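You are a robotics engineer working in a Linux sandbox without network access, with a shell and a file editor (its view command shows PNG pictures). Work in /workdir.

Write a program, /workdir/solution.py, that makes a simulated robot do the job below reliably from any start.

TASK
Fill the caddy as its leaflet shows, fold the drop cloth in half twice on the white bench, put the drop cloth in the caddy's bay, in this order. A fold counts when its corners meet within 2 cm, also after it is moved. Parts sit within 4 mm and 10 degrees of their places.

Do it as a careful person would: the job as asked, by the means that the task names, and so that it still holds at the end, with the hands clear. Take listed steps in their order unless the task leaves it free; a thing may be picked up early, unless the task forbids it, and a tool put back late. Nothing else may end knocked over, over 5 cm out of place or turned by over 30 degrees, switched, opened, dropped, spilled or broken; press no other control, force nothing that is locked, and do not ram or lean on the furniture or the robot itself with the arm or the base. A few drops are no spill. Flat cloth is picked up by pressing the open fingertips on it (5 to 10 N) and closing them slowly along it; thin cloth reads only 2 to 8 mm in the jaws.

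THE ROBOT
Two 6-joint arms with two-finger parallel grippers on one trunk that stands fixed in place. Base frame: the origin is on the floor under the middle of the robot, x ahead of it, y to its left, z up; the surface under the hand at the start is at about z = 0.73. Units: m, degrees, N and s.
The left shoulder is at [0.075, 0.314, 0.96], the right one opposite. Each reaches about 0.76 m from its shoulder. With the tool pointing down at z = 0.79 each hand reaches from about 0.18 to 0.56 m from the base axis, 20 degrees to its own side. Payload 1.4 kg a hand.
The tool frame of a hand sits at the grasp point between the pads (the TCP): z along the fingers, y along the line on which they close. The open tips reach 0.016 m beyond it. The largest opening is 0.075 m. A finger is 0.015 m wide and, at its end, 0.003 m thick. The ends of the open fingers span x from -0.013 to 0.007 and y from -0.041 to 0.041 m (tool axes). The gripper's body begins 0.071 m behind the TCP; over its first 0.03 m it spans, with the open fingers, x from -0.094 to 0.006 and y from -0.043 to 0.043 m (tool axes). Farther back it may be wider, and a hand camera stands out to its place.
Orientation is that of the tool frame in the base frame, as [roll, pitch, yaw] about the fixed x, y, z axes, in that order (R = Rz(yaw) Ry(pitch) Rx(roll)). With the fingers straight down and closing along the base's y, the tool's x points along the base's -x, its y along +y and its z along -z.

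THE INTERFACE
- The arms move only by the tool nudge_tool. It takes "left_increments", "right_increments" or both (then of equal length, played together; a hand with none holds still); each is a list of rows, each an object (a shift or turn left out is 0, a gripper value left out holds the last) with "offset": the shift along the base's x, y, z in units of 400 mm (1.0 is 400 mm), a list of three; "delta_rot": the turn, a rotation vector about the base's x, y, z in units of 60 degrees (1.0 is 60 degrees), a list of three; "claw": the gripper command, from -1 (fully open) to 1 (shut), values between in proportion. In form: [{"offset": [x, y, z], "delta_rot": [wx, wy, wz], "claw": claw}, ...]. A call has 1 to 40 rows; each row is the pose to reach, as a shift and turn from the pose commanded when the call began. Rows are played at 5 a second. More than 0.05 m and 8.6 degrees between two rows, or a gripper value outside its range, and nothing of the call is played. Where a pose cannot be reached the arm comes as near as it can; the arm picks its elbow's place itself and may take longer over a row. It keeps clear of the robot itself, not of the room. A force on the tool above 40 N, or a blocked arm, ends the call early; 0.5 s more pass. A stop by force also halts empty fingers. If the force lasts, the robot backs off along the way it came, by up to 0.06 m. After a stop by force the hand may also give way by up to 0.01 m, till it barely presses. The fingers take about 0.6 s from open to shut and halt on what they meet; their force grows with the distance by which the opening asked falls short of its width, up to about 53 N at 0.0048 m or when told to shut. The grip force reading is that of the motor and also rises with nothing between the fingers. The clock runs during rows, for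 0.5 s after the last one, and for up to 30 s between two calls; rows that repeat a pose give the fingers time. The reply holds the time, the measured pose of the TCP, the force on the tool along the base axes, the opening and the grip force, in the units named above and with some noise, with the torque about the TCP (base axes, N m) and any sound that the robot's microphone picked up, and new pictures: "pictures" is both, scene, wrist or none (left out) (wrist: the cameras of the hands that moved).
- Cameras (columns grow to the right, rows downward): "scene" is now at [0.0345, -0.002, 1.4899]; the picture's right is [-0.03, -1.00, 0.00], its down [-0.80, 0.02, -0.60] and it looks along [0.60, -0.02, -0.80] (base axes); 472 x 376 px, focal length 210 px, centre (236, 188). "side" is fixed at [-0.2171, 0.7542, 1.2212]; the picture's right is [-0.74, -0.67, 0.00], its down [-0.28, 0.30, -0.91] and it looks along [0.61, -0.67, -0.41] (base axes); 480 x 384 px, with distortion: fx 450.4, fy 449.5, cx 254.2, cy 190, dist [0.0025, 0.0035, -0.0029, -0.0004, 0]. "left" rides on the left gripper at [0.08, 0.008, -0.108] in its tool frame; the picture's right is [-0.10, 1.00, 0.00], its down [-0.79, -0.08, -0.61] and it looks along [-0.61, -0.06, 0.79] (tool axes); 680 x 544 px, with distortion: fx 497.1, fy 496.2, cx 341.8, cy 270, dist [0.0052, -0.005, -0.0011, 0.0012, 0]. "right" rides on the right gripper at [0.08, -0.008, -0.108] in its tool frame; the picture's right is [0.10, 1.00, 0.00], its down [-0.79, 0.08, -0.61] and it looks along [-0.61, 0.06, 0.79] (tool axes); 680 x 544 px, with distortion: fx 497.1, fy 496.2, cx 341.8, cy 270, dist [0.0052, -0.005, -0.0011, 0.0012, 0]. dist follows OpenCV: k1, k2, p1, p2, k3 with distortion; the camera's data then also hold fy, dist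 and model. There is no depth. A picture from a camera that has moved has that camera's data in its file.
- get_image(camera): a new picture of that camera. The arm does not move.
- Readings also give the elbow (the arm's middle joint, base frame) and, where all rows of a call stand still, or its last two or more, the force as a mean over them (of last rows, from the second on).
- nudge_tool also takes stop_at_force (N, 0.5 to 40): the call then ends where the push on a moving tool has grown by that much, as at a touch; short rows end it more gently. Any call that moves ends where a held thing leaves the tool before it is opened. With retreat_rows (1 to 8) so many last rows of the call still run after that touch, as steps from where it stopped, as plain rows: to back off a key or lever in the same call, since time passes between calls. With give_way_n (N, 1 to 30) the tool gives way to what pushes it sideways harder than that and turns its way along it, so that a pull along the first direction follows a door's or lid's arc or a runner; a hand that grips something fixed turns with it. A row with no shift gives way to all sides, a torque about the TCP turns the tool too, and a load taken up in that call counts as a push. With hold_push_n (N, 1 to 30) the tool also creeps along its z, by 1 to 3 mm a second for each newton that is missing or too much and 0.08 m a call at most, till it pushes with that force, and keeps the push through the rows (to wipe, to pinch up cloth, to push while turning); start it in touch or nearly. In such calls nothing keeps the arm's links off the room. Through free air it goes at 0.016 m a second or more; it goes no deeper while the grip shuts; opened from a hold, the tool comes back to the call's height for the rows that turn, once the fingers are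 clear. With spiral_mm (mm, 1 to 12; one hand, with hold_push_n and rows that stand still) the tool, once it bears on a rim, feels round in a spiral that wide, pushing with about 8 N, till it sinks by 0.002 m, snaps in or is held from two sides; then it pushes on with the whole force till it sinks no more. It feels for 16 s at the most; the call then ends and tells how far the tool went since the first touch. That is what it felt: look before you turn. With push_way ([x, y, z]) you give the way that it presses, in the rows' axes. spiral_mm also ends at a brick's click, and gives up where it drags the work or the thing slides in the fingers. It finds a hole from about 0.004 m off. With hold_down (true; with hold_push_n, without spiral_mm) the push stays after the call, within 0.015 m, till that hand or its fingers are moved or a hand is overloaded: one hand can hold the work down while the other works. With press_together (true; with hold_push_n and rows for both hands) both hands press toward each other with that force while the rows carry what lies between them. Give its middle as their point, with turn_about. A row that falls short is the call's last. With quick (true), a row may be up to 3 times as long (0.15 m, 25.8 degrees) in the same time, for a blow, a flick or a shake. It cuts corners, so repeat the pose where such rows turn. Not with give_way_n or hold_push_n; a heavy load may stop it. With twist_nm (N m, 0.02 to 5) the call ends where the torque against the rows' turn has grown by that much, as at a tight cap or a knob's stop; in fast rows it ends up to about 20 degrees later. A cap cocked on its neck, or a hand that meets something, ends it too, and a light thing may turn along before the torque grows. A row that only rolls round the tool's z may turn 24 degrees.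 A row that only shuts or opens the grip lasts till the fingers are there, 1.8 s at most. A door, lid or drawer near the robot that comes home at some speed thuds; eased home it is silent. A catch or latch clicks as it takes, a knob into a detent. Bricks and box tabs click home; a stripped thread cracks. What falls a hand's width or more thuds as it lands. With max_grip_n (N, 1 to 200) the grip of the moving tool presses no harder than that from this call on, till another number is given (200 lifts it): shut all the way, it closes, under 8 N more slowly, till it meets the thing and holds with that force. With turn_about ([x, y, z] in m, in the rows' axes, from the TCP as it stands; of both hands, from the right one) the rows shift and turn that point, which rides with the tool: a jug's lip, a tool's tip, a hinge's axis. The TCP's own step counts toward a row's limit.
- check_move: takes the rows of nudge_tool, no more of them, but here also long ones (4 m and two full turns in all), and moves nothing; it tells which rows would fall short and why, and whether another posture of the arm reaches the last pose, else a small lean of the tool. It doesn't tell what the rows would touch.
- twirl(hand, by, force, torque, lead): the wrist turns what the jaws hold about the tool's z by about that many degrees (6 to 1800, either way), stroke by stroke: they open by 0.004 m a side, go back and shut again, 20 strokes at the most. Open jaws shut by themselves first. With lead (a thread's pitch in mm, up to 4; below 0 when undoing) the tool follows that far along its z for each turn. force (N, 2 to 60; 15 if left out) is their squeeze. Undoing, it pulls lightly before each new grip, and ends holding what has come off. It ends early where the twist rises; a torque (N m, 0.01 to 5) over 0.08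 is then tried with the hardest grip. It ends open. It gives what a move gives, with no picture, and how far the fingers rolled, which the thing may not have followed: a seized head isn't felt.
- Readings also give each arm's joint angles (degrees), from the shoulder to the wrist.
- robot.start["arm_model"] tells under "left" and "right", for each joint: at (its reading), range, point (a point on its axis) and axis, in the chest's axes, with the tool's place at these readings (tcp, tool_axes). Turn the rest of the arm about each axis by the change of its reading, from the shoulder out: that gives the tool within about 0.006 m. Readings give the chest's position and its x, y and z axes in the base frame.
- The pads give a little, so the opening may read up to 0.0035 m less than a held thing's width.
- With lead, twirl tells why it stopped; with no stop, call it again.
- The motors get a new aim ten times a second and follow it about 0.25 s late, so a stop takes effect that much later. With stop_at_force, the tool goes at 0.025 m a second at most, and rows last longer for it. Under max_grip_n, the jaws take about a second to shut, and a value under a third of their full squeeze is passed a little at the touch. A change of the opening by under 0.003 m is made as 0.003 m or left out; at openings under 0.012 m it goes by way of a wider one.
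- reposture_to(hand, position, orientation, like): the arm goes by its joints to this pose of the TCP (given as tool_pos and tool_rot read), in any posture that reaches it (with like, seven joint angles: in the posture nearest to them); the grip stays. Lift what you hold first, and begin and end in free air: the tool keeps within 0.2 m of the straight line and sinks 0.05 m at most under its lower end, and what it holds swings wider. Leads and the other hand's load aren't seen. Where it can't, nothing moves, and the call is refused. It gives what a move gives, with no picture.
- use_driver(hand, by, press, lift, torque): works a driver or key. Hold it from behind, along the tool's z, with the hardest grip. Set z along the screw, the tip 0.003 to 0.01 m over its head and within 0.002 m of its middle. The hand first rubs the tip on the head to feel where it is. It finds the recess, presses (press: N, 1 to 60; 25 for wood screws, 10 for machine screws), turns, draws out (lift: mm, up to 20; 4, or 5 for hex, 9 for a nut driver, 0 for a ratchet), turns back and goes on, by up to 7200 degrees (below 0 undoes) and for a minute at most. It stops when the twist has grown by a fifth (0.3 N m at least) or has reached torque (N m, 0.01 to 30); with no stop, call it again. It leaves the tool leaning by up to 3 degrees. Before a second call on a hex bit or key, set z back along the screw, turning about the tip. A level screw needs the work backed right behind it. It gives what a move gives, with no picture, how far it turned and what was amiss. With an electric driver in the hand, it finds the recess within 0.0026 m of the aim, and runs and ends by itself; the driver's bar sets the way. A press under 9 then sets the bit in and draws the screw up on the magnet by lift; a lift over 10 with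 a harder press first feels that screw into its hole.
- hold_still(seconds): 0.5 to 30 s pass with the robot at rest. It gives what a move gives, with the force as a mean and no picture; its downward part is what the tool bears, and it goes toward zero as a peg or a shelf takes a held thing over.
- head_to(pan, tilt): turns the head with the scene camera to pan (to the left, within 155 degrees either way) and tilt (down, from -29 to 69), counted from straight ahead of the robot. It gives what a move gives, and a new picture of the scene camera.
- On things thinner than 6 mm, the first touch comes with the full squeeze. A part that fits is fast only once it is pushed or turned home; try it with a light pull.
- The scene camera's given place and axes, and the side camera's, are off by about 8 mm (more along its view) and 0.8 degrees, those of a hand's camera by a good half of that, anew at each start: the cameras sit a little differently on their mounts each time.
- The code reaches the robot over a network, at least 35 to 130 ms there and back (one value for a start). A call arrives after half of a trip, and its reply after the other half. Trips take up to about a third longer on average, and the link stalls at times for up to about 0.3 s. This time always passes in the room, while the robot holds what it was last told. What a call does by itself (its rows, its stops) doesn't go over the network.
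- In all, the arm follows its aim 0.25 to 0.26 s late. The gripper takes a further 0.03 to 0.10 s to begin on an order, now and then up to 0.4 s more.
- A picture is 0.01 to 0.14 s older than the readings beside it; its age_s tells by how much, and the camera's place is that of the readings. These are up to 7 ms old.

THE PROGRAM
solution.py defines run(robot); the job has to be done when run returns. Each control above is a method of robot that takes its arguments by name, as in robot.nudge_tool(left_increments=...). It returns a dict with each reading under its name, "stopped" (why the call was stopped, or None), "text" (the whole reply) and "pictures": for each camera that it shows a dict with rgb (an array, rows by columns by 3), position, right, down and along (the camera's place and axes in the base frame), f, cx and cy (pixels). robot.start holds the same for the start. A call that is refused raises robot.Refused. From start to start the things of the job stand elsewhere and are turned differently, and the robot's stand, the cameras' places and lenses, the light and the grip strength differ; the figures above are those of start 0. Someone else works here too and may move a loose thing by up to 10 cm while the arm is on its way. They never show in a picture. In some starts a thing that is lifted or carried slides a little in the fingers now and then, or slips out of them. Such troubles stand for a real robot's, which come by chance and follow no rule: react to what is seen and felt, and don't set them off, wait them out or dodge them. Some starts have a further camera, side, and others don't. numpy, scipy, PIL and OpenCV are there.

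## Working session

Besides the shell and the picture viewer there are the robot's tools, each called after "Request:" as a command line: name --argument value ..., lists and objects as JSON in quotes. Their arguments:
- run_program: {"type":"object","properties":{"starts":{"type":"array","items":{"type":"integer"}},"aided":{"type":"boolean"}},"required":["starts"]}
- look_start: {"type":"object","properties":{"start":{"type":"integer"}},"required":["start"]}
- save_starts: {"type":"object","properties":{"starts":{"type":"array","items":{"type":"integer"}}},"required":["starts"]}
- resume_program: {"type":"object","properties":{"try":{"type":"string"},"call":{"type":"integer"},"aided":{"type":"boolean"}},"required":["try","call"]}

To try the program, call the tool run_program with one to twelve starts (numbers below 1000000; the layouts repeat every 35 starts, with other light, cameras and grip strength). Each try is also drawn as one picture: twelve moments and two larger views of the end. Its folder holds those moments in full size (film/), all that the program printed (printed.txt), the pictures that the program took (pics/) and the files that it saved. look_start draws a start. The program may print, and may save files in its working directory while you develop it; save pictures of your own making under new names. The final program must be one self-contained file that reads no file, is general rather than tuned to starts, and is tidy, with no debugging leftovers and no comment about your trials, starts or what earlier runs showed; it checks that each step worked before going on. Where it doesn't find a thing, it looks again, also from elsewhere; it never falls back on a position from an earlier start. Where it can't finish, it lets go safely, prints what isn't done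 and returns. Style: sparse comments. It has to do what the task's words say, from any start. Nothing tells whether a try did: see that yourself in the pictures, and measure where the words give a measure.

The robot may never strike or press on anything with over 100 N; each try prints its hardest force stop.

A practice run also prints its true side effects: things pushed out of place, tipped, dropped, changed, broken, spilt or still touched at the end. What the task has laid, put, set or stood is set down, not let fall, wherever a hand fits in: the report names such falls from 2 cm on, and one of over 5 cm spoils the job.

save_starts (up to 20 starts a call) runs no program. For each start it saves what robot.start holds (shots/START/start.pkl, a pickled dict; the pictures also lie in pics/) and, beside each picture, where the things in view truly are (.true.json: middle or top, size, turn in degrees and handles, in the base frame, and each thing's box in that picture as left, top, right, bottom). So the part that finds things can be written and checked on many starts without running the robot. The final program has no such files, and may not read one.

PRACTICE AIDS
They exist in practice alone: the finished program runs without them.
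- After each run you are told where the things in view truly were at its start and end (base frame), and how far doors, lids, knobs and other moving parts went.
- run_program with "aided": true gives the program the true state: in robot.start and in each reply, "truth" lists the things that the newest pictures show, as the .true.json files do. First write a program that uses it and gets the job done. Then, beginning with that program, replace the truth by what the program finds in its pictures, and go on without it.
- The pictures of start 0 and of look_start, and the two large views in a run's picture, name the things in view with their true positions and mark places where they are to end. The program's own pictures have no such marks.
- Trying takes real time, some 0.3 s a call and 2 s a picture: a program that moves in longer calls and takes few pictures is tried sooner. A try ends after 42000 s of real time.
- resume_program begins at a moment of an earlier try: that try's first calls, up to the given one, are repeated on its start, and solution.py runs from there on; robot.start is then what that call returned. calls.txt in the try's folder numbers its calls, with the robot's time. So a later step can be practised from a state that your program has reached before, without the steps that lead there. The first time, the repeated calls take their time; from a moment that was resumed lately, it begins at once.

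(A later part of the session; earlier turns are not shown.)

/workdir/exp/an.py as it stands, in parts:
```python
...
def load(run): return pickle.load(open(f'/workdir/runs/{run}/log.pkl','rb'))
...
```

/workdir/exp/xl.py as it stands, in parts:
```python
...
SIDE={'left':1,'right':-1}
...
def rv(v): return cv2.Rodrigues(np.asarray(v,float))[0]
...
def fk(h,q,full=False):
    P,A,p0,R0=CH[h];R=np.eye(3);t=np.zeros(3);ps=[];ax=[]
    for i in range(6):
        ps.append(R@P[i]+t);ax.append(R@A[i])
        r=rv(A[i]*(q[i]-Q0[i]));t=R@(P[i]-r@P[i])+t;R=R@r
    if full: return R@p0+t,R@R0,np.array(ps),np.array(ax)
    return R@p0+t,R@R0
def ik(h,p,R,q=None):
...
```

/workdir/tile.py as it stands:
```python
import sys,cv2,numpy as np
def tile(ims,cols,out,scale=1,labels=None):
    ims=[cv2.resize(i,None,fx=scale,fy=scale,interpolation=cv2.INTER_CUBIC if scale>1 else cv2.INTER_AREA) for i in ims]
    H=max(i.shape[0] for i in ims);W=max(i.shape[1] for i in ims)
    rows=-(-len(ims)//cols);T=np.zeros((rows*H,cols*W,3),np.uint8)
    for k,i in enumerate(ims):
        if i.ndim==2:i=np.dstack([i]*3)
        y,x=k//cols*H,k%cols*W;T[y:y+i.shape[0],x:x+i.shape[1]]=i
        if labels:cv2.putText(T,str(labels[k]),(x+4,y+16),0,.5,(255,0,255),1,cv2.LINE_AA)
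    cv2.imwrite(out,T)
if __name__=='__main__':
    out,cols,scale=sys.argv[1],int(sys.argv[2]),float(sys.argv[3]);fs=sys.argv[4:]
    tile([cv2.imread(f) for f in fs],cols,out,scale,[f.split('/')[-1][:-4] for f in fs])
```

```bash
cd /workdir && cat exp/an.py exp/a2lib.py exp/e3.py; ls runs runs/003_start0 | head -60; cat shots/0/pics/*scene*.true.json | head -c 5000
```

```text
import sys;sys.path.insert(0,'/workdir');sys.path.insert(0,'/workdir/exp')
from xl import *
from tile import tile
from scipy.optimize import least_squares
from scipy.ndimage import map_coordinates
class Cam:
    def __init__(s,pic):
        s.rgb=pic['rgb'];s.p=np.array(pic['position'],float)
        u,_,vt=np.linalg.svd(np.c_[pic['right'],pic['down'],pic['along']]);s.R=u@vt
        s.K=np.array([[pic['f'],0,pic['cx']],[0,pic.get('fy',pic['f']),pic['cy']],[0,0,1]]);s.d=np.array(pic.get('dist',np.zeros(5)),float)
    def proj(s,X,R=None,p=None):
        R=s.R if R is None else R;p=s.p if p is None else p
        c=(np.asarray(X)-p)@R;x=c[...,0]/c[...,2];y=c[...,1]/c[...,2];r=x*x+y*y;k1,k2,p1,p2,k3=s.d
        g=1+r*(k1+r*k2)
        return np.stack([(x*g+2*p1*x*y+p2*(r+2*x*x))*s.K[0,0]+s.K[0,2],(y*g+p1*(r+2*y*y)+2*p2*x*y)*s.K[1,1]+s.K[1,2]],-1)
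    def ray(s,uv):
        n=cv2.undistortPoints(np.asarray(uv,float).reshape(-1,1,2),s.K,s.d).reshape(-1,2)
        return np.c_[n,np.ones(len(n))]@s.R.T
    def plane(s,uv,z):
        d=s.ray(uv);return s.p+d*((z-s.p[2])/d[:,2])[:,None]
    def rect(s,o,ex,ey,nx,ny):
        i,j=np.meshgrid(np.arange(nx),np.arange(ny))
        uv=s.proj(np.asarray(o)+i[...,None]*np.asarray(ex)+j[...,None]*np.asarray(ey)).astype(np.float32)
        return cv2.remap(s.rgb,uv[...,0],uv[...,1],cv2.INTER_CUBIC)
def load(run): return pickle.load(open(f'/workdir/runs/{run}/log.pkl','rb'))
def bgr(a): return np.ascontiguousarray(a[...,::-1])
from an import *
# geometry guess
G0=dict(x0=-.079,px=.052,y0=-.107,py=.052,bx=.083,by0=-.094,bp=.039,ro=.0195,rh=.016,rb=.007,zt=.026)
COL=np.array([[170,40,35],[215,170,40],[45,115,55],[45,65,135],[225,220,190],[45,42,35]],float)
WOOD=np.array([205,170,100.]);DARK=np.array([70,52,28.])
def holes(g): return np.array([[g['x0']+g['px']*(i%3),g['y0']-g['py']*(i//3),g['zt']] for i in range(6)]+[[g['bx'],g['by0']-g['bp']*i,g['zt']] for i in range(3)])
def model(g):
    H=holes(g);P=[];N=[];C=[];I=[]
    a=np.arange(24)*np.pi/12;n=np.c_[np.cos(a),np.sin(a),0*a]
    for i in range(9):
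        if i<6:
            P.append(H[i]+n*g['ro']);N.append(n);C.append(np.tile(WOOD-COL[i],(24,1)));I+=[i]*24
        else:
            P.append(H[i]+n[::2]*g['rb']);N.append(n[::2]);C.append(np.tile(WOOD-DARK,(12,1)));I+=[i]*12
    def line(a,b,n,c,k,i):
        P.append(np.linspace(a,b,k));N.append(np.tile(n,(k,1)));C.append(np.tile(c,(k,1)));I.extend([i]*k)
    return np.vstack(P),np.vstack(N),np.vstack(C),np.array(I)
def fingermask(pics):
    m=np.max([p['rgb'].max(2) for p in pics],0)
    return cv2.dilate((cv2.medianBlur(m,5)<105).astype(np.uint8),np.ones((9,9)))>0
def measure(c,im,mask,X,Nw,C,R,p,W):
    uv=c.proj(X,R,p);T=np.cross([0,0,1],Nw);t=c.proj(X+T*1e-4,R,p)-uv;n=np.c_[t[:,1],-t[:,0]];n/=np.linalg.norm(n,axis=1)[:,None]
    n*=np.sign(((c.proj(X+Nw*1e-4,R,p)-uv)*n).sum(1))[:,None]
    s=np.arange(-W-1,W+1.01,.5);S=(uv[:,None]+n[:,None]*s[None,:,None]).astype(np.float32)
    pr=cv2.remap(im,S[...,0],S[...,1],cv2.INTER_LINEAR);bad=cv2.remap(mask.astype(np.uint8),S[...,0],S[...,1],cv2.INTER_NEAREST,borderValue=1).any(1)
    g=((pr[:,3:]-pr[:,:-3])*(C/np.linalg.norm(C,axis=1)[:,None])[:,None]).sum(2);sm=(s[3:]+s[:-3])/2
    k=np.clip(g.argmax(1),1,g.shape[1]-2);i=np.arange(len(k));a,b,d=g[i,k-1],g[i,k],g[i,k+1]
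    off=sm[k]+.25*np.clip((a-d)/np.minimum(a-2*b+d,-1e-6),-1,1)
    return uv+n*off[:,None],n,(~bad)&(b>12)
out={}

def run(robot):
    x=X(robot);h='right';S=int(os.getcwd().split('start')[-1]);f=open('log.txt','w')
    if S==0:
        x.go(h,[.35,-.25,.9],ori(0,0),hold=1)
        x.go('left',[.35,.35,.95],ori(0,0),hold=1)
        def probe(h,p,R):
            r=robot.check_move(**{h+'_increments':x.rows(h,p,R,step=.03,dstep=8)[:40]});return r
        r=probe(h,[.1,-.1,.8],ori(0,0));print(r.keys(),r['text'],file=f)
        r=probe(h,[.3,-.1,.8],ori(0,0));print(r.keys(),r['text'],file=f)
        for y in (-.45,-.3,-.1):
          for z in (.75,.8,.9,1.0):
            for head,pitch in ((0,0),(0,20),(0,40),(90,0),(90,30),(-90,0)):
                lo,hi=.1,.4
                for k in range(6):
                    m=(lo+hi)/2
                    p0,R0=x.pose(h);rows=[{'offset':list((np.array([xx,y,z])-p0)/.4),'delta_rot':list(np.degrees(lg(ori(head,pitch)@R0.T))/60)} for xx in (.4,m)]
                    t=robot.check_move(right_increments=rows)['text']
                    if 'row 2' in t or 'rows' in t and 'short' in t:lo=m;why=t
                    else:hi=m
                print('PR',y,z,head,pitch,round(hi,3),why[:160].replace('\n',' '),file=f,flush=True)
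        return
    x.go(h,[.42,-.25,.9],ori(10,15),hold=1);x.go(h,[.42,-.25,.86],ori(10,15),hold=1)
    def step(d,n,tag,hold=0):
        for i in range(n):
            x.call(tag=tag,right_increments=[{'offset':list(np.array(d)/400)}]*(1+hold));l=x.last
            print(tag,l['time'],l[h+'_tool_pos'],l[h+'_tool_rot'],l[h+'_joint angles'],l[h+'_contact_force'],file=f,flush=True)
    step([0,0,0],2,'still',4)
    step([0,0,-3],6,'down');step([2,0,0],10,'+x');step([-2,0,0],14,'-x');step([0,1,0],8,'+y');step([0,-1,0],10,'-y');step([0,0,-3],8,'down');step([0,0,3],12,'up')
    step([0,0,0],2,'still',9)
    x.save()
runs:
002_start0
003_start0
003_start1
003_start7
004_start0
004_start1

runs/003_start0:
calls.txt
film
film.png
log.pkl
pics
printed.txt
solution.py
{"time_s": 0.0, "things": [{"name": "paint caddy", "centre": [0.477, -0.334, 0.748], "size": [0.21, 0.376, 0.036], "yaw": 174.0, "tilt": 0, "foot_top_z": [0.73, 0.766], "box": [266, 189, 371, 243]}, {"name": "red paint pot", "centre": [0.37, 0.204, 0.746], "size": [0.03, 0.03, 0.044], "yaw": 5.0, "tilt": 92, "foot_top_z": [0.726, 0.766], "box": [170, 233, 183, 242]}, {"name": "yellow paint pot", "centre": [0.491, 0.382, 0.764], "size": [0.03, 0.03, 0.044], "yaw": -98.0, "tilt": 0, "foot_top_z": [0.742, 0.786], "box": [130, 201, 141, 213]}, {"name": "green paint pot", "centre": [0.624, 0.397, 0.752], "size": [0.03, 0.03, 0.044], "yaw": -158.0, "tilt": 0, "foot_top_z": [0.73, 0.774], "box": [136, 177, 147, 188]}, {"name": "blue paint pot", "centre": [0.409, 0.296, 0.764], "size": [0.03, 0.03, 0.044], "yaw": 72.0, "tilt": 0, "foot_top_z": [0.742, 0.786], "box": [147, 220, 158, 232]}, {"name": "white paint pot", "centre": [0.642, 0.271, 0.752], "size": [0.03, 0.03, 0.044], "yaw": -72.0, "tilt": 0, "foot_top_z": [0.73, 0.774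], "box": [166, 174, 175, 185]}, {"name": "black paint pot", "centre": [0.273, 0.393, 0.752], "size": [0.03, 0.03, 0.044], "yaw": -167.0, "tilt": 0, "foot_top_z": [0.73, 0.774], "box": [109, 257, 123, 270]}, {"name": "stencil brush", "centre": [0.566, 0.363, 0.791], "size": [0.015, 0.015, 0.098], "yaw": -94.0, "tilt": 0, "foot_top_z": [0.742, 0.84], "box": [137, 179, 147, 194]}, {"name": "stencil brush", "centre": [0.562, 0.311, 0.791], "size": [0.015, 0.015, 0.098], "yaw": -94.0, "tilt": 0, "foot_top_z": [0.742, 0.84], "box": [150, 180, 159, 195]}, {"name": "stencil brush", "centre": [0.558, 0.259, 0.791], "size": [0.015, 0.015, 0.098], "yaw": -94.0, "tilt": 0, "foot_top_z": [0.742, 0.84], "box": [163, 181, 172, 195]}, {"name": "drop cloth", "centre": [0.495, 0.08, 0.731], "corners": [[0.693, 0.225, 0.731], [0.296, 0.226, 0.731], [0.297, -0.068, 0.731], [0.693, -0.066, 0.731]], "top_z": 0.741, "own_corners": [[0.296, 0.226, 0.731], [0.297, -0.068, 0.731], [0.693, -0.066, 0.731], [0.693, 0.225, 0.731]], "lies_open": 0.99, "box": [168, 173, 250, 259]}, {"name": "white bench", "top": [0.595, -0.17, 0.73], "size": [1.33, 0.68], "yaw": -90.0}, {"name": "caddy's bay", "top": [0.471, -0.388, 0.736], "size": [0.2, 0.256], "yaw": 174.0}, {"name": "brown project board", "centre": [0.457, 0.318, 0.745], "size": [0.15, 0.29, 0.03], "yaw": -94.0, "tilt": 0, "foot_top_z": [0.73, 0.76], "box": [119, 187, 179, 255]}]}
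```

View /workdir/start0/pics/000_scene.png

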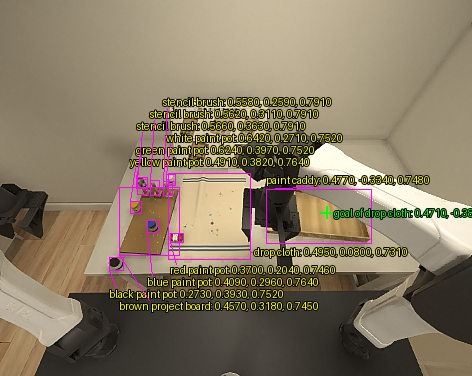

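```bash
cd /workdir && ls shots/0/pics runs/003_start0/pics | head -80; cat exp/a8.py; cat exp/a6.py; cat exp/a4.py
```

```text
runs/003_start0/pics:
000_left.json
000_left.png
000_right.json
000_right.png
000_scene.json
000_scene.png
000_side.json
000_side.png
001_left.json
001_left.png
001_right.json
001_right.png
002_left.json
002_left.png
002_right.json
002_right.png
004_left.json
004_left.png
004_right.json
004_right.png
005_left.json
005_left.png
005_right.json
005_right.png
007_left.json
007_left.png
007_right.json
007_right.png
008_left.json
008_left.png
008_right.json
008_right.png
009_left.json
009_left.png
009_right.json
009_right.png
011_left.json
011_left.png
011_right.json
011_right.png
012_left.json
012_left.png
012_right.json
012_right.png
013_left.json
013_left.png
013_right.json
013_right.png
015_left.json
015_left.png
015_right.json
015_right.png
016_left.json
016_left.png
016_right.json
016_right.png
018_left.json
018_left.png
018_right.json
018_right.png
019_left.json
019_left.png
019_right.json
019_right.png
021_left.json
021_left.png
021_right.json
021_right.png
022_left.json
022_left.png
022_right.json
022_right.png
024_left.json
024_left.png
024_right.json
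024_right.png
025_left.json
025_left.png
025_right.json
from an import *
import glob
def toolcam(l,h):
    c=Cam(l['pictures'][h]);R=Rot.from_euler('xyz',l[h+'_tool_rot'],degrees=True).as_matrix();c.p=R.T@(c.p-l[h+'_tool_pos']);c.R=R.T@c.R;c.w=l[h+'_width'];return c
views=[]
for s in sorted(int(f.split('/')[-1]) for f in glob.glob('/workdir/shots/*')):
    d=pickle.load(open(f'/workdir/shots/{s}/start.pkl','rb'))
    for h in SIDE:views.append(((s,h),toolcam(d,h)))
for s in (0,1,7):
    st,log=load(f'003_start{s}')
    for l in log[-5:-1]:
        for h in SIDE:views.append(((s,h),toolcam(l[3],h)))
keys=sorted(set(k for k,_ in views))
for k,c in views:c.im=cv2.GaussianBlur(c.rgb.astype(np.float32).mean(2),(0,0),.8)
c=dict(views)[(0,'right')];c=[v for k,v in views if k==(0,'right')][0]
def tri(a,b):
    f=lambda X:np.r_[c.proj(X+[0,c.w/2,0])-a,c.proj((X+[0,c.w/2,0])*[1,-1,1])-b]
    return least_squares(f,[0,0.,0]).x
def onx(a,x=.004):
    d=c.ray([a])[0];return c.p+d*(x-c.p[0])/d[0]-[0,c.w/2,0]
V=np.array([onx((654,433)),onx((506,293.5)),onx((466,235)),onx((457.5,234.5)),[-.004,0,.011],[-.015,0,-.005],[-.05,.002,-.05]])
print(V)
NS=[14,8,3,4,8,12]
def samples(V,w):
    P=[];T=[]
    for s in (1,-1):
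        for i,n in enumerate(NS):
            t=((np.arange(n)+.5)/n*.8+.1)[:,None];a,b=(V[i:i+2]+[0,w/2,0])*[1,s,1];P.append(a+(b-a)*t);T.append(np.tile((b-a)*s/np.linalg.norm(b-a),(n,1)))
    return np.vstack(P),np.vstack(T)
def pose(c,z):return c.R@rv(z[:3]),c.p+c.R@z[3:]
def meas(c,V,z,W):
    P,T=samples(V,c.w);uv=c.proj(P,*pose(c,z));t=c.proj(P+T*1e-4,*pose(c,z))-uv;n=np.c_[-t[:,1],t[:,0]];n/=np.linalg.norm(n,axis=1)[:,None]
    s=np.arange(-W-1,W+1.01,.5);S=(uv[:,None]+n[:,None]*s[None,:,None]).astype(np.float32)
    pr=cv2.remap(c.im,S[...,0],S[...,1],cv2.INTER_LINEAR);g=pr[:,3:]-pr[:,:-3];sm=(s[3:]+s[:-3])/2
    g=g*(pr[:,:-3]<130)
    k=np.clip(g.argmax(1),1,g.shape[1]-2);i=np.arange(len(k));a,b,d=g[i,k-1],g[i,k],g[i,k+1]
    off=sm[k]+.25*np.clip((a-d)/np.minimum(a-2*b+d,-1e-6),-1,1)
    return uv+n*off[:,None],n,(b>10)&(uv[:,0]>W+2)&(uv[:,0]<678-W)&(uv[:,1]<440)
Z=np.zeros((len(keys),6));V0=V.copy()
from scipy.sparse import lil_matrix
for W in (30,20,12,8,5,3,2,2,2):
    M=[meas(c,V,Z[keys.index(k)],W) for k,c in views]
    def f(x):
        V=x[:21].reshape(7,3);Z=x[21:].reshape(-1,6);o=[]
        for (k,c),(m,n,ok) in zip(views,M):
            e=((c.proj(samples(V,c.w)[0],*pose(c,Z[keys.index(k)]))-m)*n).sum(1)*ok;s=W/4
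            o.append(np.sign(e)*np.sqrt(np.log1p((e/s)**2)))
        return np.r_[np.concatenate(o),(Z/[.007,.007,.007,.003,.003,.005]).ravel(),(V-V0).ravel()/.004]
    x=np.r_[V.ravel(),Z.ravel()];n=sum(NS)*2;S=lil_matrix((len(f(x)),len(x)));S[:n*len(views),:21]=1
    for i,(k,c) in enumerate(views):j=21+6*keys.index(k);S[i*n:(i+1)*n,j:j+6]=1
    for j in range(Z.size):S[n*len(views)+j,21+j]=1
    for j in range(21):S[n*len(views)+Z.size+j,j]=1
    for it in range(3):
        from scipy.optimize._numdiff import approx_derivative
        J=approx_derivative(f,x,method='2-point',abs_step=1e-7,sparsity=S).toarray();x=x-np.linalg.lstsq(J,f(x),rcond=None)[0]*.8
    V=x[:21].reshape(7,3);Z=x[21:].reshape(-1,6);print(W,np.median(abs(f(x)[:n*len(views)]))*W/4)
print((V*1000).round(2));print('std',np.degrees(Z[:,:3].std(0)),Z[:,3:].std(0)*1e3,'mean',Z.mean(0)*1e3)
for s in (0,1,7):print(s,np.degrees(Z[keys.index((s,'right')),:3]),camtool('right')[1]@Z[keys.index((s,'right')),3:]*1e3)
ims=[]
for k,c in views[0:4]+views[-8:-6]:
    v=bgr(c.rgb)
    for u in c.proj(samples(V,c.w)[0],*pose(c,Z[keys.index(k)])):cv2.circle(v,(int(u[0]*16),int(u[1]*16)),16,(255,0,255),-1,cv2.LINE_AA,4)
    ims.append(v[180:460])
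tile(ims,2,'/workdir/v/t.png',1.1)
from a2lib import *
exec(open('a5.py').read().split("    res=[r for r in res if r['good']]")[0].replace("for run,(Rc,pc,res) in out.items():","def prep(run,Rc,pc,res):").replace("print('mount',m[:3]*1e3,np.std(ms,0)[:3]*1e3);","")+"    return mp,mR\n")
names=dict(off=(6,.05),poff=(6,.02),g=(6,.02),b=(6,.005),cr=(3,.008),cp=(3,.004),cad=(4,np.array([.0004,.0004,.003,.005])),tr=(3,.05),wr=(3,.05),wp=(3,.01),fo=(1,.01),lnk=(18,.002),rq=(6,.05))
for run,(Rc,pc,res) in out.items():
    mp,mR=prep(run,Rc,pc,res);res=[r for r in res if r['good']]
    for use in ('off b','off b wp','off b wp tr','off b poff','b tr poff','b tr wr poff','off b wp g','off b wp g fo','off b wp g lnk'):
        use=use.split()+['cr','cp','cad'];sig=np.concatenate([np.ones(names[k][0])*names[k][1] for k in use])
        def un(y):
            d={k:np.zeros(v[0]) for k,v in names.items()};i=0
            for k in use:d[k]=y[i:i+names[k][0]];i+=names[k][0]
            return d
        def f(y):
            d=un(y);o=[]
            for r in res:
                q=r['q']+d['g']*r['g']+d['b']*r['dir']
                p,R,ps,ax=fk(h,q+d['off'],True)
                if 'poff' in use:p=fk(h,q+d['poff'])[0]
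                if 'lnk' in use:
                    for i in range(6):
                        qq=(q+d['off']).copy();qq[i+1:]=Q0[i+1:];p=p+fk(h,qq)[1]@d['lnk'][3*i:3*i+3]
                p=p+d['wp'];R=rv(d['wr'])@R@rv(d['tr'])
                X=(r['X'][r['ok']][::5]-pc)@rv([0,0,d['cad'][3]]).T+pc+d['cad'][:3]
                uv=r['c'].proj(X,R@mR@rv(d['cr']),p+R@(mp+d['cp']));uv=uv+(uv-[340,270])*d['fo'][0]
                o.append(((uv-r['m'][r['ok']][::5])*r['n'][r['ok']][::5]).sum(1)/3)
            return np.r_[np.concatenate(o),y/sig]
        s=least_squares(f,np.zeros(len(sig)),x_scale=sig,max_nfev=8);d=un(s.x)
        print(run[4:],'rms %.2f'%(3*np.sqrt(np.mean(s.fun[:-len(sig)]**2))),'pr %.0f'%(s.fun[-len(sig):]**2).sum(),' '.join(k+str((d[k]*(1e3 if k in('cp','wp','cad','fo') else 57.3)).round(1).tolist()).replace(' ','') for k in use if k not in('b','lnk')))
from a2lib import *
out=pickle.load(open('a2.pkl','rb'))
G=dict(x0=-.076,px=.052,y0=-.107,py=.052,bx=.082,by0=-.095,bp=.038,ro=.0195,rh=.0152,rb=.007,zt=.026)
P,N,C,I=model(G)
# nominal mount
for h in SIDE:
    ps=[];Rs=[]
    for run in out:
        for l in load(run)[1]:
            l=l[3];c=Cam(l['pictures'][h]);R=Rot.from_euler('xyz',l[h+'_tool_rot'],degrees=True).as_matrix();ps.append(R.T@(c.p-l[h+'_tool_pos']));Rs.append(lg(camtool(h)[1].T@R.T@c.R))
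    print(h,np.mean(ps,0)*1000,np.std(ps,0)*1000,np.degrees(np.mean(Rs,0)),np.degrees(np.std(Rs,0)));print(np.round(lg(camtool(h)[1]@rv(np.mean(Rs,0))),5).tolist())
for run,(Rc,pc,res) in out.items():
    X=P@Rc.T+pc;Nw=N@Rc.T
    mask=fingermask([{'rgb':r['c'].rgb} for r in res])
    for r in res:
        c=r['c'];im=cv2.GaussianBlur(c.rgb.astype(np.float32),(0,0),.8)
        pose=lambda z:(rv(z[:3])@c.R,c.p+z[3:6])
        z=r['z'].copy();z[3:]+=Rc[:,0]*.003
        for W in (8,5,3,2,2):
            m,n,ok=measure(c,im,mask,X,Nw,C,*pose(z),W)
            f=lambda z:np.r_[((c.proj(X[ok],*pose(z))-m[ok])*n[ok]).sum(1),z[:3]*2,z[3:]*10]
            z=least_squares(f,z,loss='cauchy',f_scale=W/4).x
        e=f(z)[:-6];r.update(z=z,m=m,n=n,ok=ok,X=X,good=np.median(abs(e))<.45 and ok.sum()>90)
        print('%d %.2f'%(ok.sum(),np.median(abs(e))),end=' | ')
    print()
pickle.dump(out,open('a4.pkl','wb'))
```

```bash
cd /workdir && cat > /tmp/t.py <<'E'
from exp.an import *
st,log=load('003_start0')
ims=[];lab=[]
for i,(tag,name,k,r) in enumerate(log):
    if 'pictures' in r and r['pictures']:
        print(i,tag,list(r['pictures']))
for i in (1,8,15):
    r=[l for l in log if l[0]=='cal'][i][3]
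    for c in ('left','right'):
        ims.append(bgr(r['pictures'][c]['rgb']));lab.append(f'{i}{c}')
tile(ims,2,'v/a.png',1,lab)
E
PYTHONPATH=. python /tmp/t.py | tail -8
```

```text
Traceback (most recent call last):
  File "/tmp/t.py", line 1, in <module>
    from exp.an import *
  File "/workdir/exp/an.py", line 2, in <module>
    from xl import *
  File "/workdir/exp/xl.py", line 2, in <module>
    import cv2
ModuleNotFoundError: No module named 'cv2'
```

View /workdir/v/a.png

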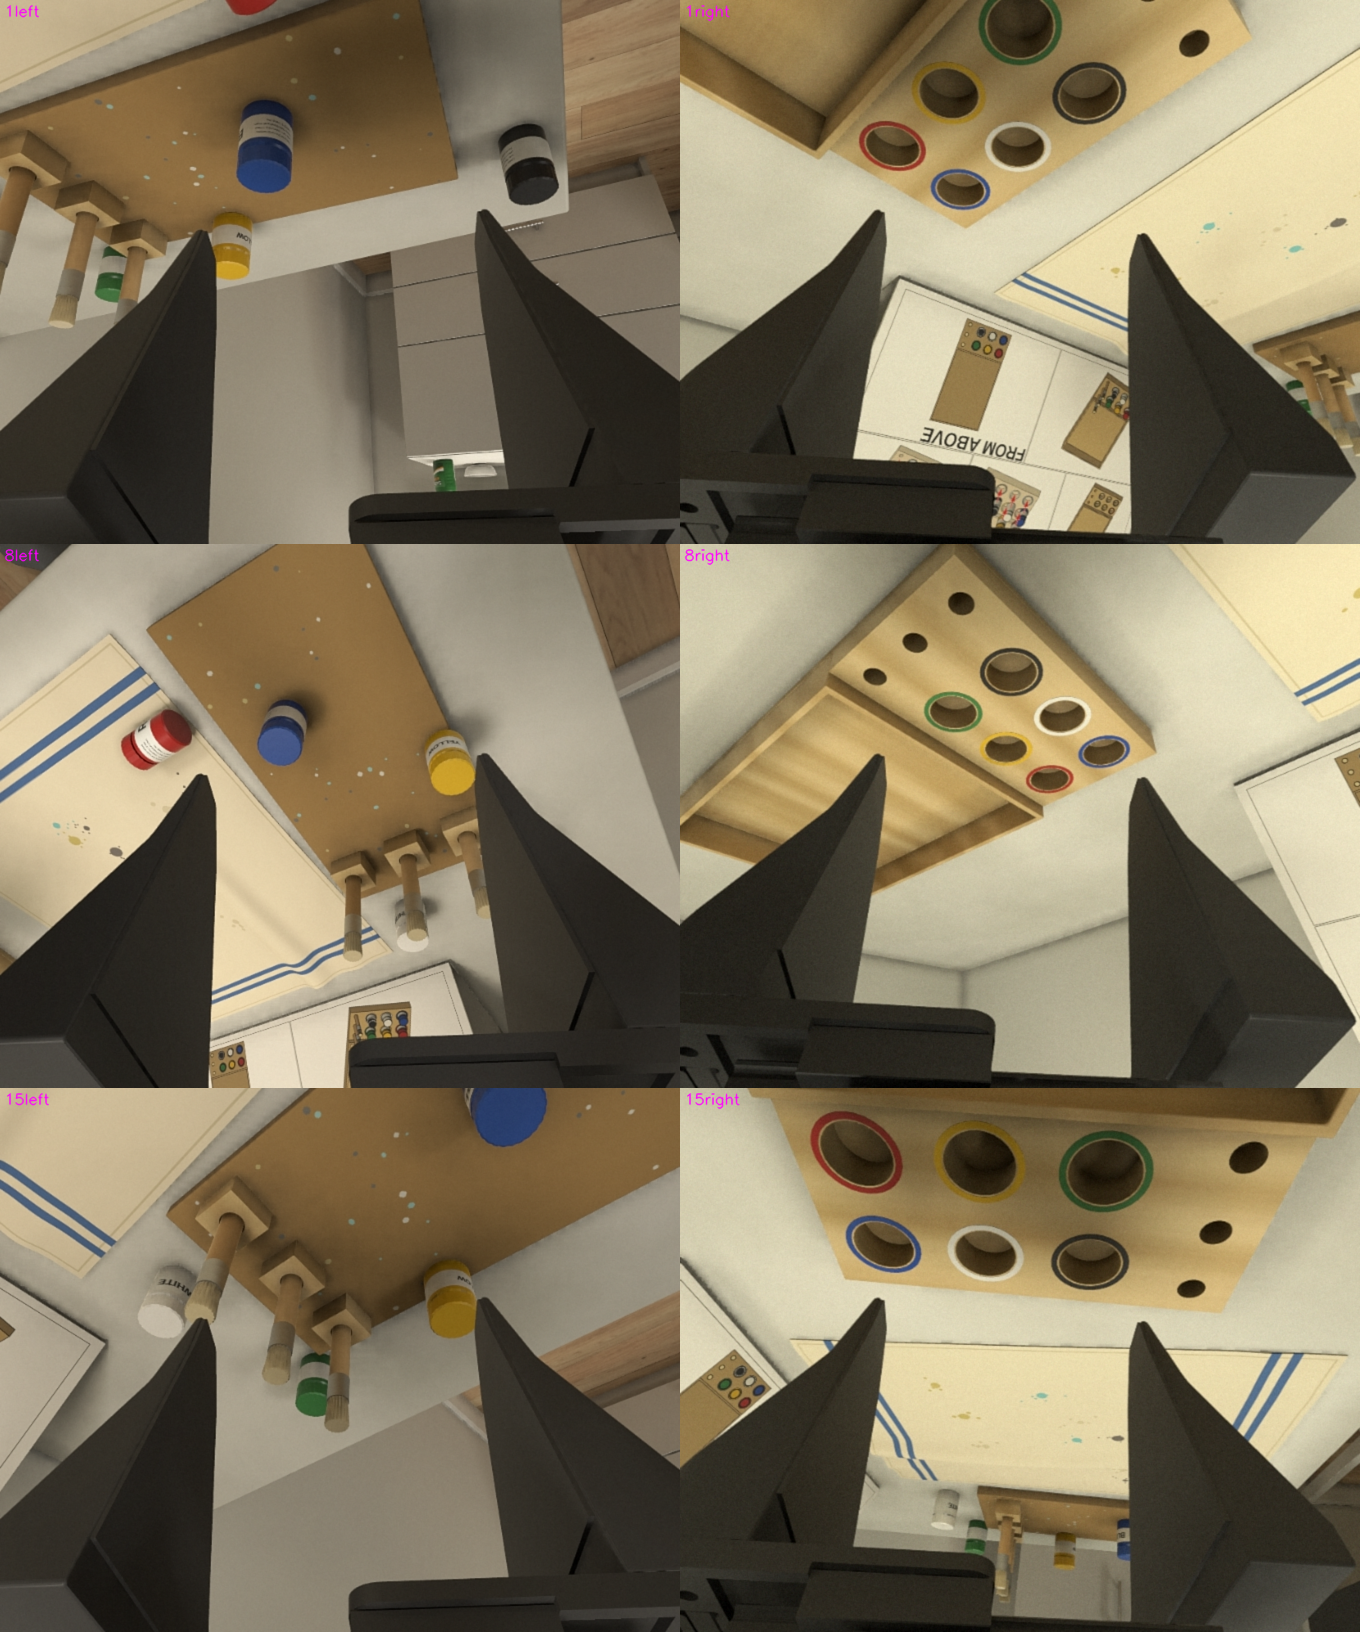

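```bash
cd /workdir && cut -c1-150 runs/004_start1/log.txt | sed -n '1,72p' | awk '{$2="";print}' | tr -d ',' | cut -c1-120; python - <<'E'
import pickle
d=pickle.load(open('/workdir/shots/3/start.pkl','rb'))
print(d.keys()); print(d['arm_model']); print(d['text'][:1500])
E
```

```text
still  [0.4212 -0.2502 0.8655] [-179.5 16.6 -169.6] [8.0 19.2 0.0 108.1 36.1 89.8 -2.3] [1.3 0.3 0.9]
still  [0.4211 -0.2502 0.8654] [-179.5 16.6 -169.6] [8.0 19.2 0.0 108.1 36.1 89.8 -2.3] [0.7 0.7 2.2]
down  [0.4228 -0.2504 0.8655] [-179.5 17.0 -169.6] [8.0 19.2 0.0 108.2 35.6 89.8 -2.3] [0.4 -0.1 2.7]
down  [0.4231 -0.2503 0.8637] [-179.6 17.2 -169.7] [7.9 19.2 0.0 108.6 34.9 89.7 -2.3] [0.5 0.6 1.9]
down  [0.4238 -0.25 0.8628] [-179.6 17.5 -169.7] [8.0 19.2 0.0 108.9 34.3 89.7 -2.3] [0.4 -0.1 2.7]
down  [0.4238 -0.25 0.8585] [-179.6 17.4 -169.6] [8.0 19.7 0.0 109.3 33.6 89.7 -2.3] [1.1 1.0 2.5]
down  [0.4234 -0.2497 0.8562] [-179.6 17.4 -169.6] [8.0 19.9 0.0 109.7 33.0 89.7 -2.3] [0.4 0.4 2.9]
down  [0.4235 -0.2498 0.8527] [-179.6 17.4 -169.6] [8.0 20.2 0.0 110.1 32.3 89.7 -2.3] [0.4 0.3 2.7]
+x  [0.4231 -0.2501 0.8499] [-179.6 17.1 -169.6] [8.0 20.7 0.0 110.1 32.2 89.7 -2.3] [-2.8 -0.1 1.8]
+x  [0.4229 -0.2501 0.8491] [-179.6 16.9 -169.7] [7.9 20.8 0.0 110.0 32.2 89.7 -2.3] [-4.3 0.3 0.7]
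+x  [0.4228 -0.2502 0.8464] [-179.6 16.5 -169.7] [7.9 21.4 0.0 109.9 32.2 89.7 -2.3] [-6.2 -0.1 -0.3]
+x  [0.4262 -0.2498 0.8465] [-179.6 16.7 -169.7] [7.9 21.9 0.0 109.2 32.2 89.7 -2.3] [-6.2 0.1 -0.4]
+x  [0.4274 -0.2498 0.8466] [-179.6 16.8 -169.7] [7.9 22.0 0.0 108.9 32.2 89.7 -2.3] [-6.3 0.1 -0.4]
+x  [0.4299 -0.2494 0.8468] [-179.6 17.0 -169.7] [7.9 22.4 0.0 108.4 32.2 89.6 -2.3] [-5.1 -0.6 0.1]
+x  [0.4336 -0.2491 0.8466] [-179.6 17.2 -169.6] [7.9 23.0 0.0 107.6 32.2 89.6 -2.4] [-6.0 -0.3 0.1]
+x  [0.4357 -0.2491 0.8472] [-179.6 17.3 -169.6] [7.9 23.2 0.0 107.1 32.4 89.6 -2.5] [-5.2 0.0 0.1]
+x  [0.4376 -0.2488 0.847] [-179.6 17.3 -169.6] [7.9 23.6 0.0 106.6 32.5 89.6 -2.5] [-5.9 -0.6 0.4]
+x  [0.4393 -0.2487 0.8468] [-179.6 17.2 -169.6] [7.8 24.0 0.0 106.1 32.7 89.6 -2.5] [-5.6 0.3 0.0]
-x  [0.4399 -0.2487 0.8474] [-179.6 17.3 -169.5] [7.8 24.0 0.0 105.9 32.8 89.6 -2.6] [-4.1 -0.4 -0.2]
-x  [0.4399 -0.2486 0.8475] [-179.6 17.3 -169.5] [7.8 24.0 0.0 105.9 32.8 89.6 -2.6] [0.3 1.4 1.2]
-x  [0.4396 -0.2488 0.8473] [-179.6 17.3 -169.5] [7.8 24.0 0.0 105.9 32.8 89.6 -2.6] [3.3 1.4 0.6]
-x  [0.4368 -0.2491 0.8456] [-179.6 16.8 -169.5] [7.8 24.0 0.0 106.4 32.8 89.6 -2.6] [2.3 1.6 1.2]
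-x  [0.4339 -0.2493 0.8435] [-179.7 16.4 -169.5] [7.8 24.0 0.0 106.8 32.8 89.6 -2.6] [2.8 0.6 0.4]
-x  [0.4304 -0.25 0.8411] [-179.7 15.8 -169.5] [7.8 23.9 0.0 107.4 32.8 89.6 -2.6] [6.0 0.8 -0.4]
-x  [0.4279 -0.2504 0.8394] [-179.7 15.4 -169.5] [7.8 23.9 0.0 107.9 32.8 89.6 -2.6] [5.2 1.8 -0.3]
-x  [0.4244 -0.2505 0.8379] [-179.7 15.1 -169.5] [7.9 23.7 0.0 108.6 32.7 89.6 -2.6] [5.4 0.7 -0.8]
-x  [0.4223 -0.2507 0.838] [-179.7 15.1 -169.5] [7.9 23.2 0.0 109.2 32.4 89.6 -2.6] [4.9 0.4 0.0]
-x  [0.4203 -0.2507 0.8385] [-179.7 15.2 -169.5] [7.9 22.7 0.0 109.8 32.3 89.6 -2.6] [5.1 0.7 -0.8]
-x  [0.4178 -0.251 0.8381] [-179.7 15.1 -169.5] [7.9 22.4 0.0 110.5 32.0 89.6 -2.5] [5.5 0.1 -0.9]
-x  [0.4171 -0.2506 0.8381] [-179.7 15.2 -169.4] [8.0 22.2 0.0 110.7 31.9 89.6 -2.5] [4.7 0.3 0.2]
-x  [0.4148 -0.2513 0.8389] [-179.7 15.2 -169.4] [7.9 21.7 0.0 111.3 31.9 89.6 -2.5] [6.7 0.6 -1.3]
-x  [0.4126 -0.2515 0.8384] [-179.7 15.1 -169.4] [7.9 21.3 0.0 111.9 31.6 89.6 -2.5] [6.2 1.1 -0.2]
+y  [0.4128 -0.2509 0.8386] [-179.7 15.2 -169.3] [8.1 21.3 0.0 111.9 31.5 89.6 -2.5] [5.5 0.6 -0.2]
+y  [0.4128 -0.2506 0.8386] [-179.7 15.2 -169.3] [8.1 21.3 0.0 111.9 31.5 89.6 -2.5] [5.0 0.5 -0.2]
+y  [0.4124 -0.2504 0.8383] [-179.7 15.2 -169.3] [8.1 21.3 0.0 112.0 31.5 89.6 -2.5] [5.5 0.5 -1.4]
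+y  [0.4122 -0.2493 0.8388] [-179.7 15.3 -169.1] [8.3 21.2 0.0 112.0 31.5 89.6 -2.5] [5.2 -0.3 -1.3]
+y  [0.4122 -0.2482 0.8387] [-179.7 15.3 -169.0] [8.5 21.2 0.0 112.0 31.5 89.6 -2.4] [4.9 0.6 -0.9]
+y  [0.4119 -0.2469 0.8389] [-179.8 15.3 -169.0] [8.6 21.2 0.0 112.0 31.5 89.6 -2.3] [5.7 -0.8 -0.2]
+y  [0.4118 -0.2464 0.8387] [-179.8 15.3 -169.0] [8.8 21.2 0.0 112.1 31.5 89.6 -2.1] [4.9 0.5 -0.6]
+y  [0.4116 -0.2451 0.8387] [-179.9 15.3 -169.0] [8.9 21.2 0.0 112.1 31.5 89.6 -2.0] [3.8 -0.7 -1.9]
-y  [0.4116 -0.2451 0.8388] [-179.9 15.3 -169.1] [8.9 21.2 0.0 112.1 31.5 89.6 -2.0] [3.8 -0.6 -1.3]
-y  [0.4116 -0.2454 0.8387] [-179.9 15.3 -169.1] [8.9 21.2 0.0 112.1 31.5 89.6 -2.0] [3.7 0.2 -0.7]
-y  [0.4117 -0.2462 0.8388] [-179.9 15.3 -169.2] [8.8 21.1 0.0 112.1 31.5 89.6 -2.0] [4.3 0.5 -1.8]
-y  [0.4117 -0.2464 0.8389] [-179.9 15.3 -169.2] [8.7 21.1 0.0 112.1 31.5 89.6 -2.0] [4.6 1.4 -1.4]
-y  [0.4117 -0.2464 0.839] [-179.9 15.3 -169.2] [8.7 21.1 0.0 112.1 31.5 89.6 -2.0] [6.0 0.7 -1.4]
-y  [0.4114 -0.2475 0.8389] [-179.9 15.3 -169.3] [8.6 21.0 0.0 112.2 31.5 89.6 -2.0] [4.8 2.1 -1.3]
-y  [0.4113 -0.2476 0.8389] [-179.9 15.3 -169.3] [8.6 21.0 0.0 112.2 31.5 89.6 -2.1] [4.4 2.2 -0.9]
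-y  [0.4115 -0.2484 0.8389] [-179.9 15.3 -169.5] [8.4 21.0 0.0 112.2 31.5 89.6 -2.1] [5.0 1.4 -0.8]
-y  [0.4114 -0.2484 0.8389] [-179.9 15.3 -169.5] [8.4 21.0 0.0 112.2 31.5 89.6 -2.1] [5.2 1.4 -1.6]
-y  [0.4117 -0.2499 0.839] [-179.9 15.3 -169.6] [8.2 21.0 0.0 112.3 31.5 89.5 -2.2] [4.8 1.4 -1.0]
down  [0.4125 -0.2501 0.8385] [-179.8 15.6 -169.5] [8.1 21.0 0.0 112.4 31.0 89.5 -2.3] [5.4 1.1 -0.2]
down  [0.4122 -0.2503 0.8369] [-179.8 15.7 -169.5] [8.1 21.0 0.0 112.8 30.4 89.5 -2.3] [3.9 1.2 0.4]
down  [0.4131 -0.2503 0.8359] [-179.8 16.1 -169.5] [8.1 21.0 0.0 113.1 29.8 89.5 -2.3] [3.1 1.1 0.8]
down  [0.415 -0.2497 0.8359] [-179.8 16.6 -169.5] [8.1 21.0 0.0 113.2 29.3 89.5 -2.3] [2.5 1.1 1.7]
down  [0.415 -0.2498 0.8341] [-179.8 16.8 -169.5] [8.1 21.0 0.0 113.7 28.5 89.5 -2.3] [1.4 1.6 1.3]
down  [0.4158 -0.2501 0.8334] [-179.8 17.1 -169.5] [8.1 21.1 0.0 113.9 28.0 89.5 -2.3] [0.7 1.3 1.8]
down  [0.4174 -0.2497 0.832] [-179.7 17.5 -169.5] [8.1 21.2 0.0 114.0 27.3 89.5 -2.3] [-0.6 1.6 2.4]
down  [0.4177 -0.2499 0.829] [-179.7 17.4 -169.5] [8.1 21.6 0.0 114.3 26.7 89.5 -2.3] [-0.4 0.8 1.9]
up  [0.4178 -0.2503 0.8287] [-179.7 17.5 -169.5] [8.0 21.6 0.0 114.3 26.6 89.5 -2.4] [0.4 1.3 1.8]
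up  [0.4177 -0.2503 0.8288] [-179.7 17.5 -169.5] [8.0 21.6 0.0 114.3 26.6 89.5 -2.4] [0.6 0.7 0.3]
up  [0.4159 -0.2506 0.8288] [-179.7 17.1 -169.5] [8.0 21.6 0.0 114.3 27.0 89.5 -2.4] [-0.7 1.2 -0.4]
up  [0.4126 -0.2511 0.8284] [-179.8 16.4 -169.5] [8.0 21.5 0.0 114.3 27.8 89.5 -2.4] [-0.4 0.2 -1.6]
up  [0.4102 -0.2513 0.8284] [-179.8 15.8 -169.5] [8.0 21.5 0.0 114.3 28.4 89.5 -2.4] [0.5 0.7 -2.6]
up  [0.4083 -0.2517 0.8288] [-179.8 15.2 -169.5] [8.0 21.5 0.0 114.2 29.1 89.5 -2.4] [-1.1 0.2 -2.9]
up  [0.4066 -0.2518 0.8293] [-179.8 14.8 -169.6] [8.0 21.4 0.0 114.1 29.7 89.5 -2.4] [-0.4 0.2 -3.4]
up  [0.4069 -0.252 0.8322] [-179.8 14.9 -169.6] [7.9 21.1 0.0 113.8 30.2 89.5 -2.4] [-0.3 0.8 -3.0]
up  [0.408 -0.2522 0.8351] [-179.8 15.0 -169.6] [7.9 20.9 0.0 113.4 30.8 89.5 -2.4] [0.6 1.0 -3.5]
up  [0.4073 -0.2517 0.8383] [-179.8 15.0 -169.6] [7.9 20.5 0.0 113.1 31.5 89.5 -2.4] [-0.6 0.8 -3.0]
up  [0.4072 -0.2519 0.8418] [-179.8 15.0 -169.6] [7.9 20.1 0.0 112.8 32.2 89.5 -2.4] [0.0 -0.4 -3.3]
up  [0.4069 -0.2523 0.8439] [-179.8 14.9 -169.6] [7.9 19.8 0.0 112.6 32.7 89.5 -2.4] [-0.2 1.1 -3.1]
still  [0.407 -0.2524 0.8443] [-179.8 14.9 -169.6] [7.9 19.8 0.0 112.5 32.8 89.5 -2.4] [-0.7 0.6 -3.8]
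still  [0.4072 -0.2523 0.8448] [-179.8 15.0 -169.6] [7.9 19.7 0.0 112.5 32.8 89.5 -2.4] [0.2 1.3 -3.2]
dict_keys(['stopped', 'text', 'time', 'left_tool_pos', 'left_tool_rot', 'left_contact_force', 'left_wrist_torque', 'left_width', 'left_grip_force', 'left_joint angles', 'left_elbow', 'right_tool_pos', 'right_tool_rot', 'right_contact_force', 'right_wrist_torque', 'right_width', 'right_grip_force', 'right_joint angles', 'right_elbow', 'chest position', 'chest axes', 'head pan, tilt', 'pictures', 'arm_model'])
{'left': {'at': [-34.9, 23.62, 0.0, 82.44, 73.3, 90.58, -34.16], 'range': [[-148.0, 173.0], [-88.0, 118.0], [0.0, 0.0], [2.0, 175.0], [-88.0, 88.0], [2.0, 178.0], [-118.0, 118.0]], 'point': [[0.06, 0.3, -0.0409], [0.0764, 0.3114, 0.0], [0.0764, 0.3114, 0.0], [0.1632, 0.3719, 0.2419], [0.3699, 0.5162, 0.2317], [0.4029, 0.5392, 0.1582], [0.3706, 0.5172, 0.1225]], 'axis': [[0.0, 0.0, -1.0], [-0.5722, 0.8201, 0.0], [0.0, 0.0, 0.0], [-0.5722, 0.8201, 0.0], [-0.5722, 0.8201, 0.0], [0.8201, 0.5721, 0.011], [-0.0032, -0.0146, 0.9999]], 'slides': [False, False, False, False, False, False, False], 'tcp': [0.3271, 0.5185, -0.0087], 'tool_axes': [[-0.9999, -0.0129, -0.0034], [-0.013, 0.9998, 0.0146], [0.0032, 0.0146, -0.9999]]}, 'right': {'at': [18.91, 17.58, 0.0, 91.17, 71.29, 89.47, 18.52], 'range': [[-148.0, 173.0], [-88.0, 118.0], [0.0, 0.0], [2.0, 175.0], [-88.0, 88.0], [2.0, 178.0], [-118.0, 118.0]], 'point': [[0.06, -0.3, -0.0409], [0.0789, -0.2935, 0.0], [0.0789, -0.2935, 0.0], [0.1544, -0.2676, 0.2517], [0.3921, -0.1862, 0.2297], [0.4294, -0.1734, 0.1557], [0.3919, -0.1859, 0.1204]], 'axis': [[0.0, 0.0, 1.0], [-0.3241, 0.946, 0.0], [0.0, 0.0, 0.0], [-0.3241, 0.946, 0.0], [-0.3241, 0.946, 0.0], [-0.946, -0.3241, 0.0007], [-0.0036, 0.0085, -1.0]], 'slides': [False, False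, False, False, False, False, False], 'tcp': [0.3474, -0.1851, -0.0104], 'tool_axes': [[-1.0, -0.0069, 0.0036], [-0.0068, 0.9999, 0.0085], [-0.0036, 0.0085, -1.0]]}}
time: 0.0
left_tool_pos: [0.3272, 0.5186, 0.9514]
left_tool_rot: [179.2, 0.2, -179.3]
left_contact_force: [-0.6, -0.5, -0.2]
left_wrist_torque: [-0.02, 0.03, -0.01]
left_width: 0.0749
left_grip_force: 0.1
left_joint angles: [-34.9, 23.6, 0.0, 82.4, 73.3, 90.6, -34.2]
left_elbow: [0.1629, 0.372, 1.202]
right_tool_pos: [0.3473, -0.185, 0.9497]
right_tool_rot: [179.5, -0.2, -179.6]
right_contact_force: [-0.4, 0.4, -0.4]
right_wrist_torque: [-0.01, 0.04, -0.01]
right_width: 0.0749
right_grip_force: 0.1
right_joint angles: [18.9, 17.6, 0.0, 91.2, 71.3, 89.5, 18.5]
right_elbow: [0.154, -0.2681, 1.212]
chest position: [-0.0001, -0.0001, 0.96]
chest axes: [[1.0, 0.0, 0.0], [0.0, 1.0, 0.0], [0.0, 0.0, 1.0]]
head pan, tilt: [-1.4, 59.4]
```

```bash
cd /workdir && df -h . | tail -1; cat > /tmp/t.py <<'E'
import sys;sys.path[:0]=["/workdir","/workdir/exp"]
from an import *
for run in ('004_start1','003_start0','003_start1','003_start7'):
  st,log=load(run)
  for h in SIDE:
    rd=lambda l:(np.array(l[h+'_tool_pos']),Rot.from_euler('xyz',l[h+'_tool_rot'],degrees=True).as_matrix())
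    p,R=rd(st);L=[];T=[]
    for tag,name,k,r in log:
        if name!='nudge_tool' or h+'_increments' not in k:continue
        row=k[h+'_increments'][-1];p=p+.4*np.array(row.get('offset',[0,0,0]));R=rv(np.radians(60*np.array(row.get('delta_rot',[0,0,0]))))@R
        if 'out of reach' in r['text']: break
        q0=np.radians(np.delete(r[h+'_joint angles'],2));q=ik(h,*rd(r),q0)[0];qc=ik(h,p,R,q0)[0]
        pp,RR,ps,ax=fk(h,q,True);J=np.vstack([np.cross(ax,pp-ps).T,ax.T])
        T.append(J.T@np.r_[r[h+'_contact_force'],r[h+'_wrist_torque']]);L.append(np.degrees(qc-q))
    L=np.array(L);T=np.array(T)
    if len(L)<6:continue
    print(run,h,len(L))
    for j in range(6):
        a,b=np.polyfit(L[:,j],T[:,j],1);print('  J%d Nm/deg %.3f  zero at %.2f res(deg) %.2f  lag range %.2f %.2f'%(j+1,a,-b/a,np.std(T[:,j]-a*L[:,j]-b)/abs(a),*np.percentile(L[:,j],[5,95])))
E
python /tmp/t.py
```

```text
/dev/vda        252G  1.9G   80G   3% /
004_start1 right 74
  J1 Nm/deg -0.637  zero at 0.02 res(deg) 0.27  lag range -0.39 0.36
  J2 Nm/deg -0.067  zero at -1.88 res(deg) 9.23  lag range -1.60 1.07
  J3 Nm/deg -1.568  zero at -0.01 res(deg) 0.37  lag range -0.98 1.04
  J4 Nm/deg 0.806  zero at 0.11 res(deg) 0.86  lag range -0.99 0.68
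  J5 Nm/deg 0.233  zero at -0.41 res(deg) 0.42  lag range -0.70 -0.16
  J6 Nm/deg -0.152  zero at -0.11 res(deg) 0.21  lag range -0.75 0.49
003_start0 left 26
  J1 Nm/deg -0.512  zero at 0.25 res(deg) 0.44  lag range -0.41 0.35
  J2 Nm/deg 0.435  zero at -0.28 res(deg) 1.06  lag range -1.33 1.06
  J3 Nm/deg -1.702  zero at 0.02 res(deg) 0.52  lag range -1.05 0.87
  J4 Nm/deg 0.841  zero at -0.25 res(deg) 1.25  lag range -0.64 0.78
  J5 Nm/deg 0.056  zero at 0.65 res(deg) 2.09  lag range -0.69 0.73
  J6 Nm/deg -0.076  zero at 0.57 res(deg) 2.15  lag range -1.08 1.06
003_start0 right 26
  J1 Nm/deg -0.645  zero at -0.06 res(deg) 0.46  lag range -0.36 0.39
  J2 Nm/deg 0.489  zero at -0.15 res(deg) 1.05  lag range -1.50 1.41
  J3 Nm/deg -1.909  zero at -0.17 res(deg) 0.40  lag range -1.38 0.94
  J4 Nm/deg 1.550  zero at 0.09 res(deg) 0.57  lag range -0.87 0.95
  J5 Nm/deg -0.042  zero at 0.42 res(deg) 2.31  lag range -1.07 1.02
  J6 Nm/deg -0.098  zero at -0.81 res(deg) 1.86  lag range -1.14 1.21
```

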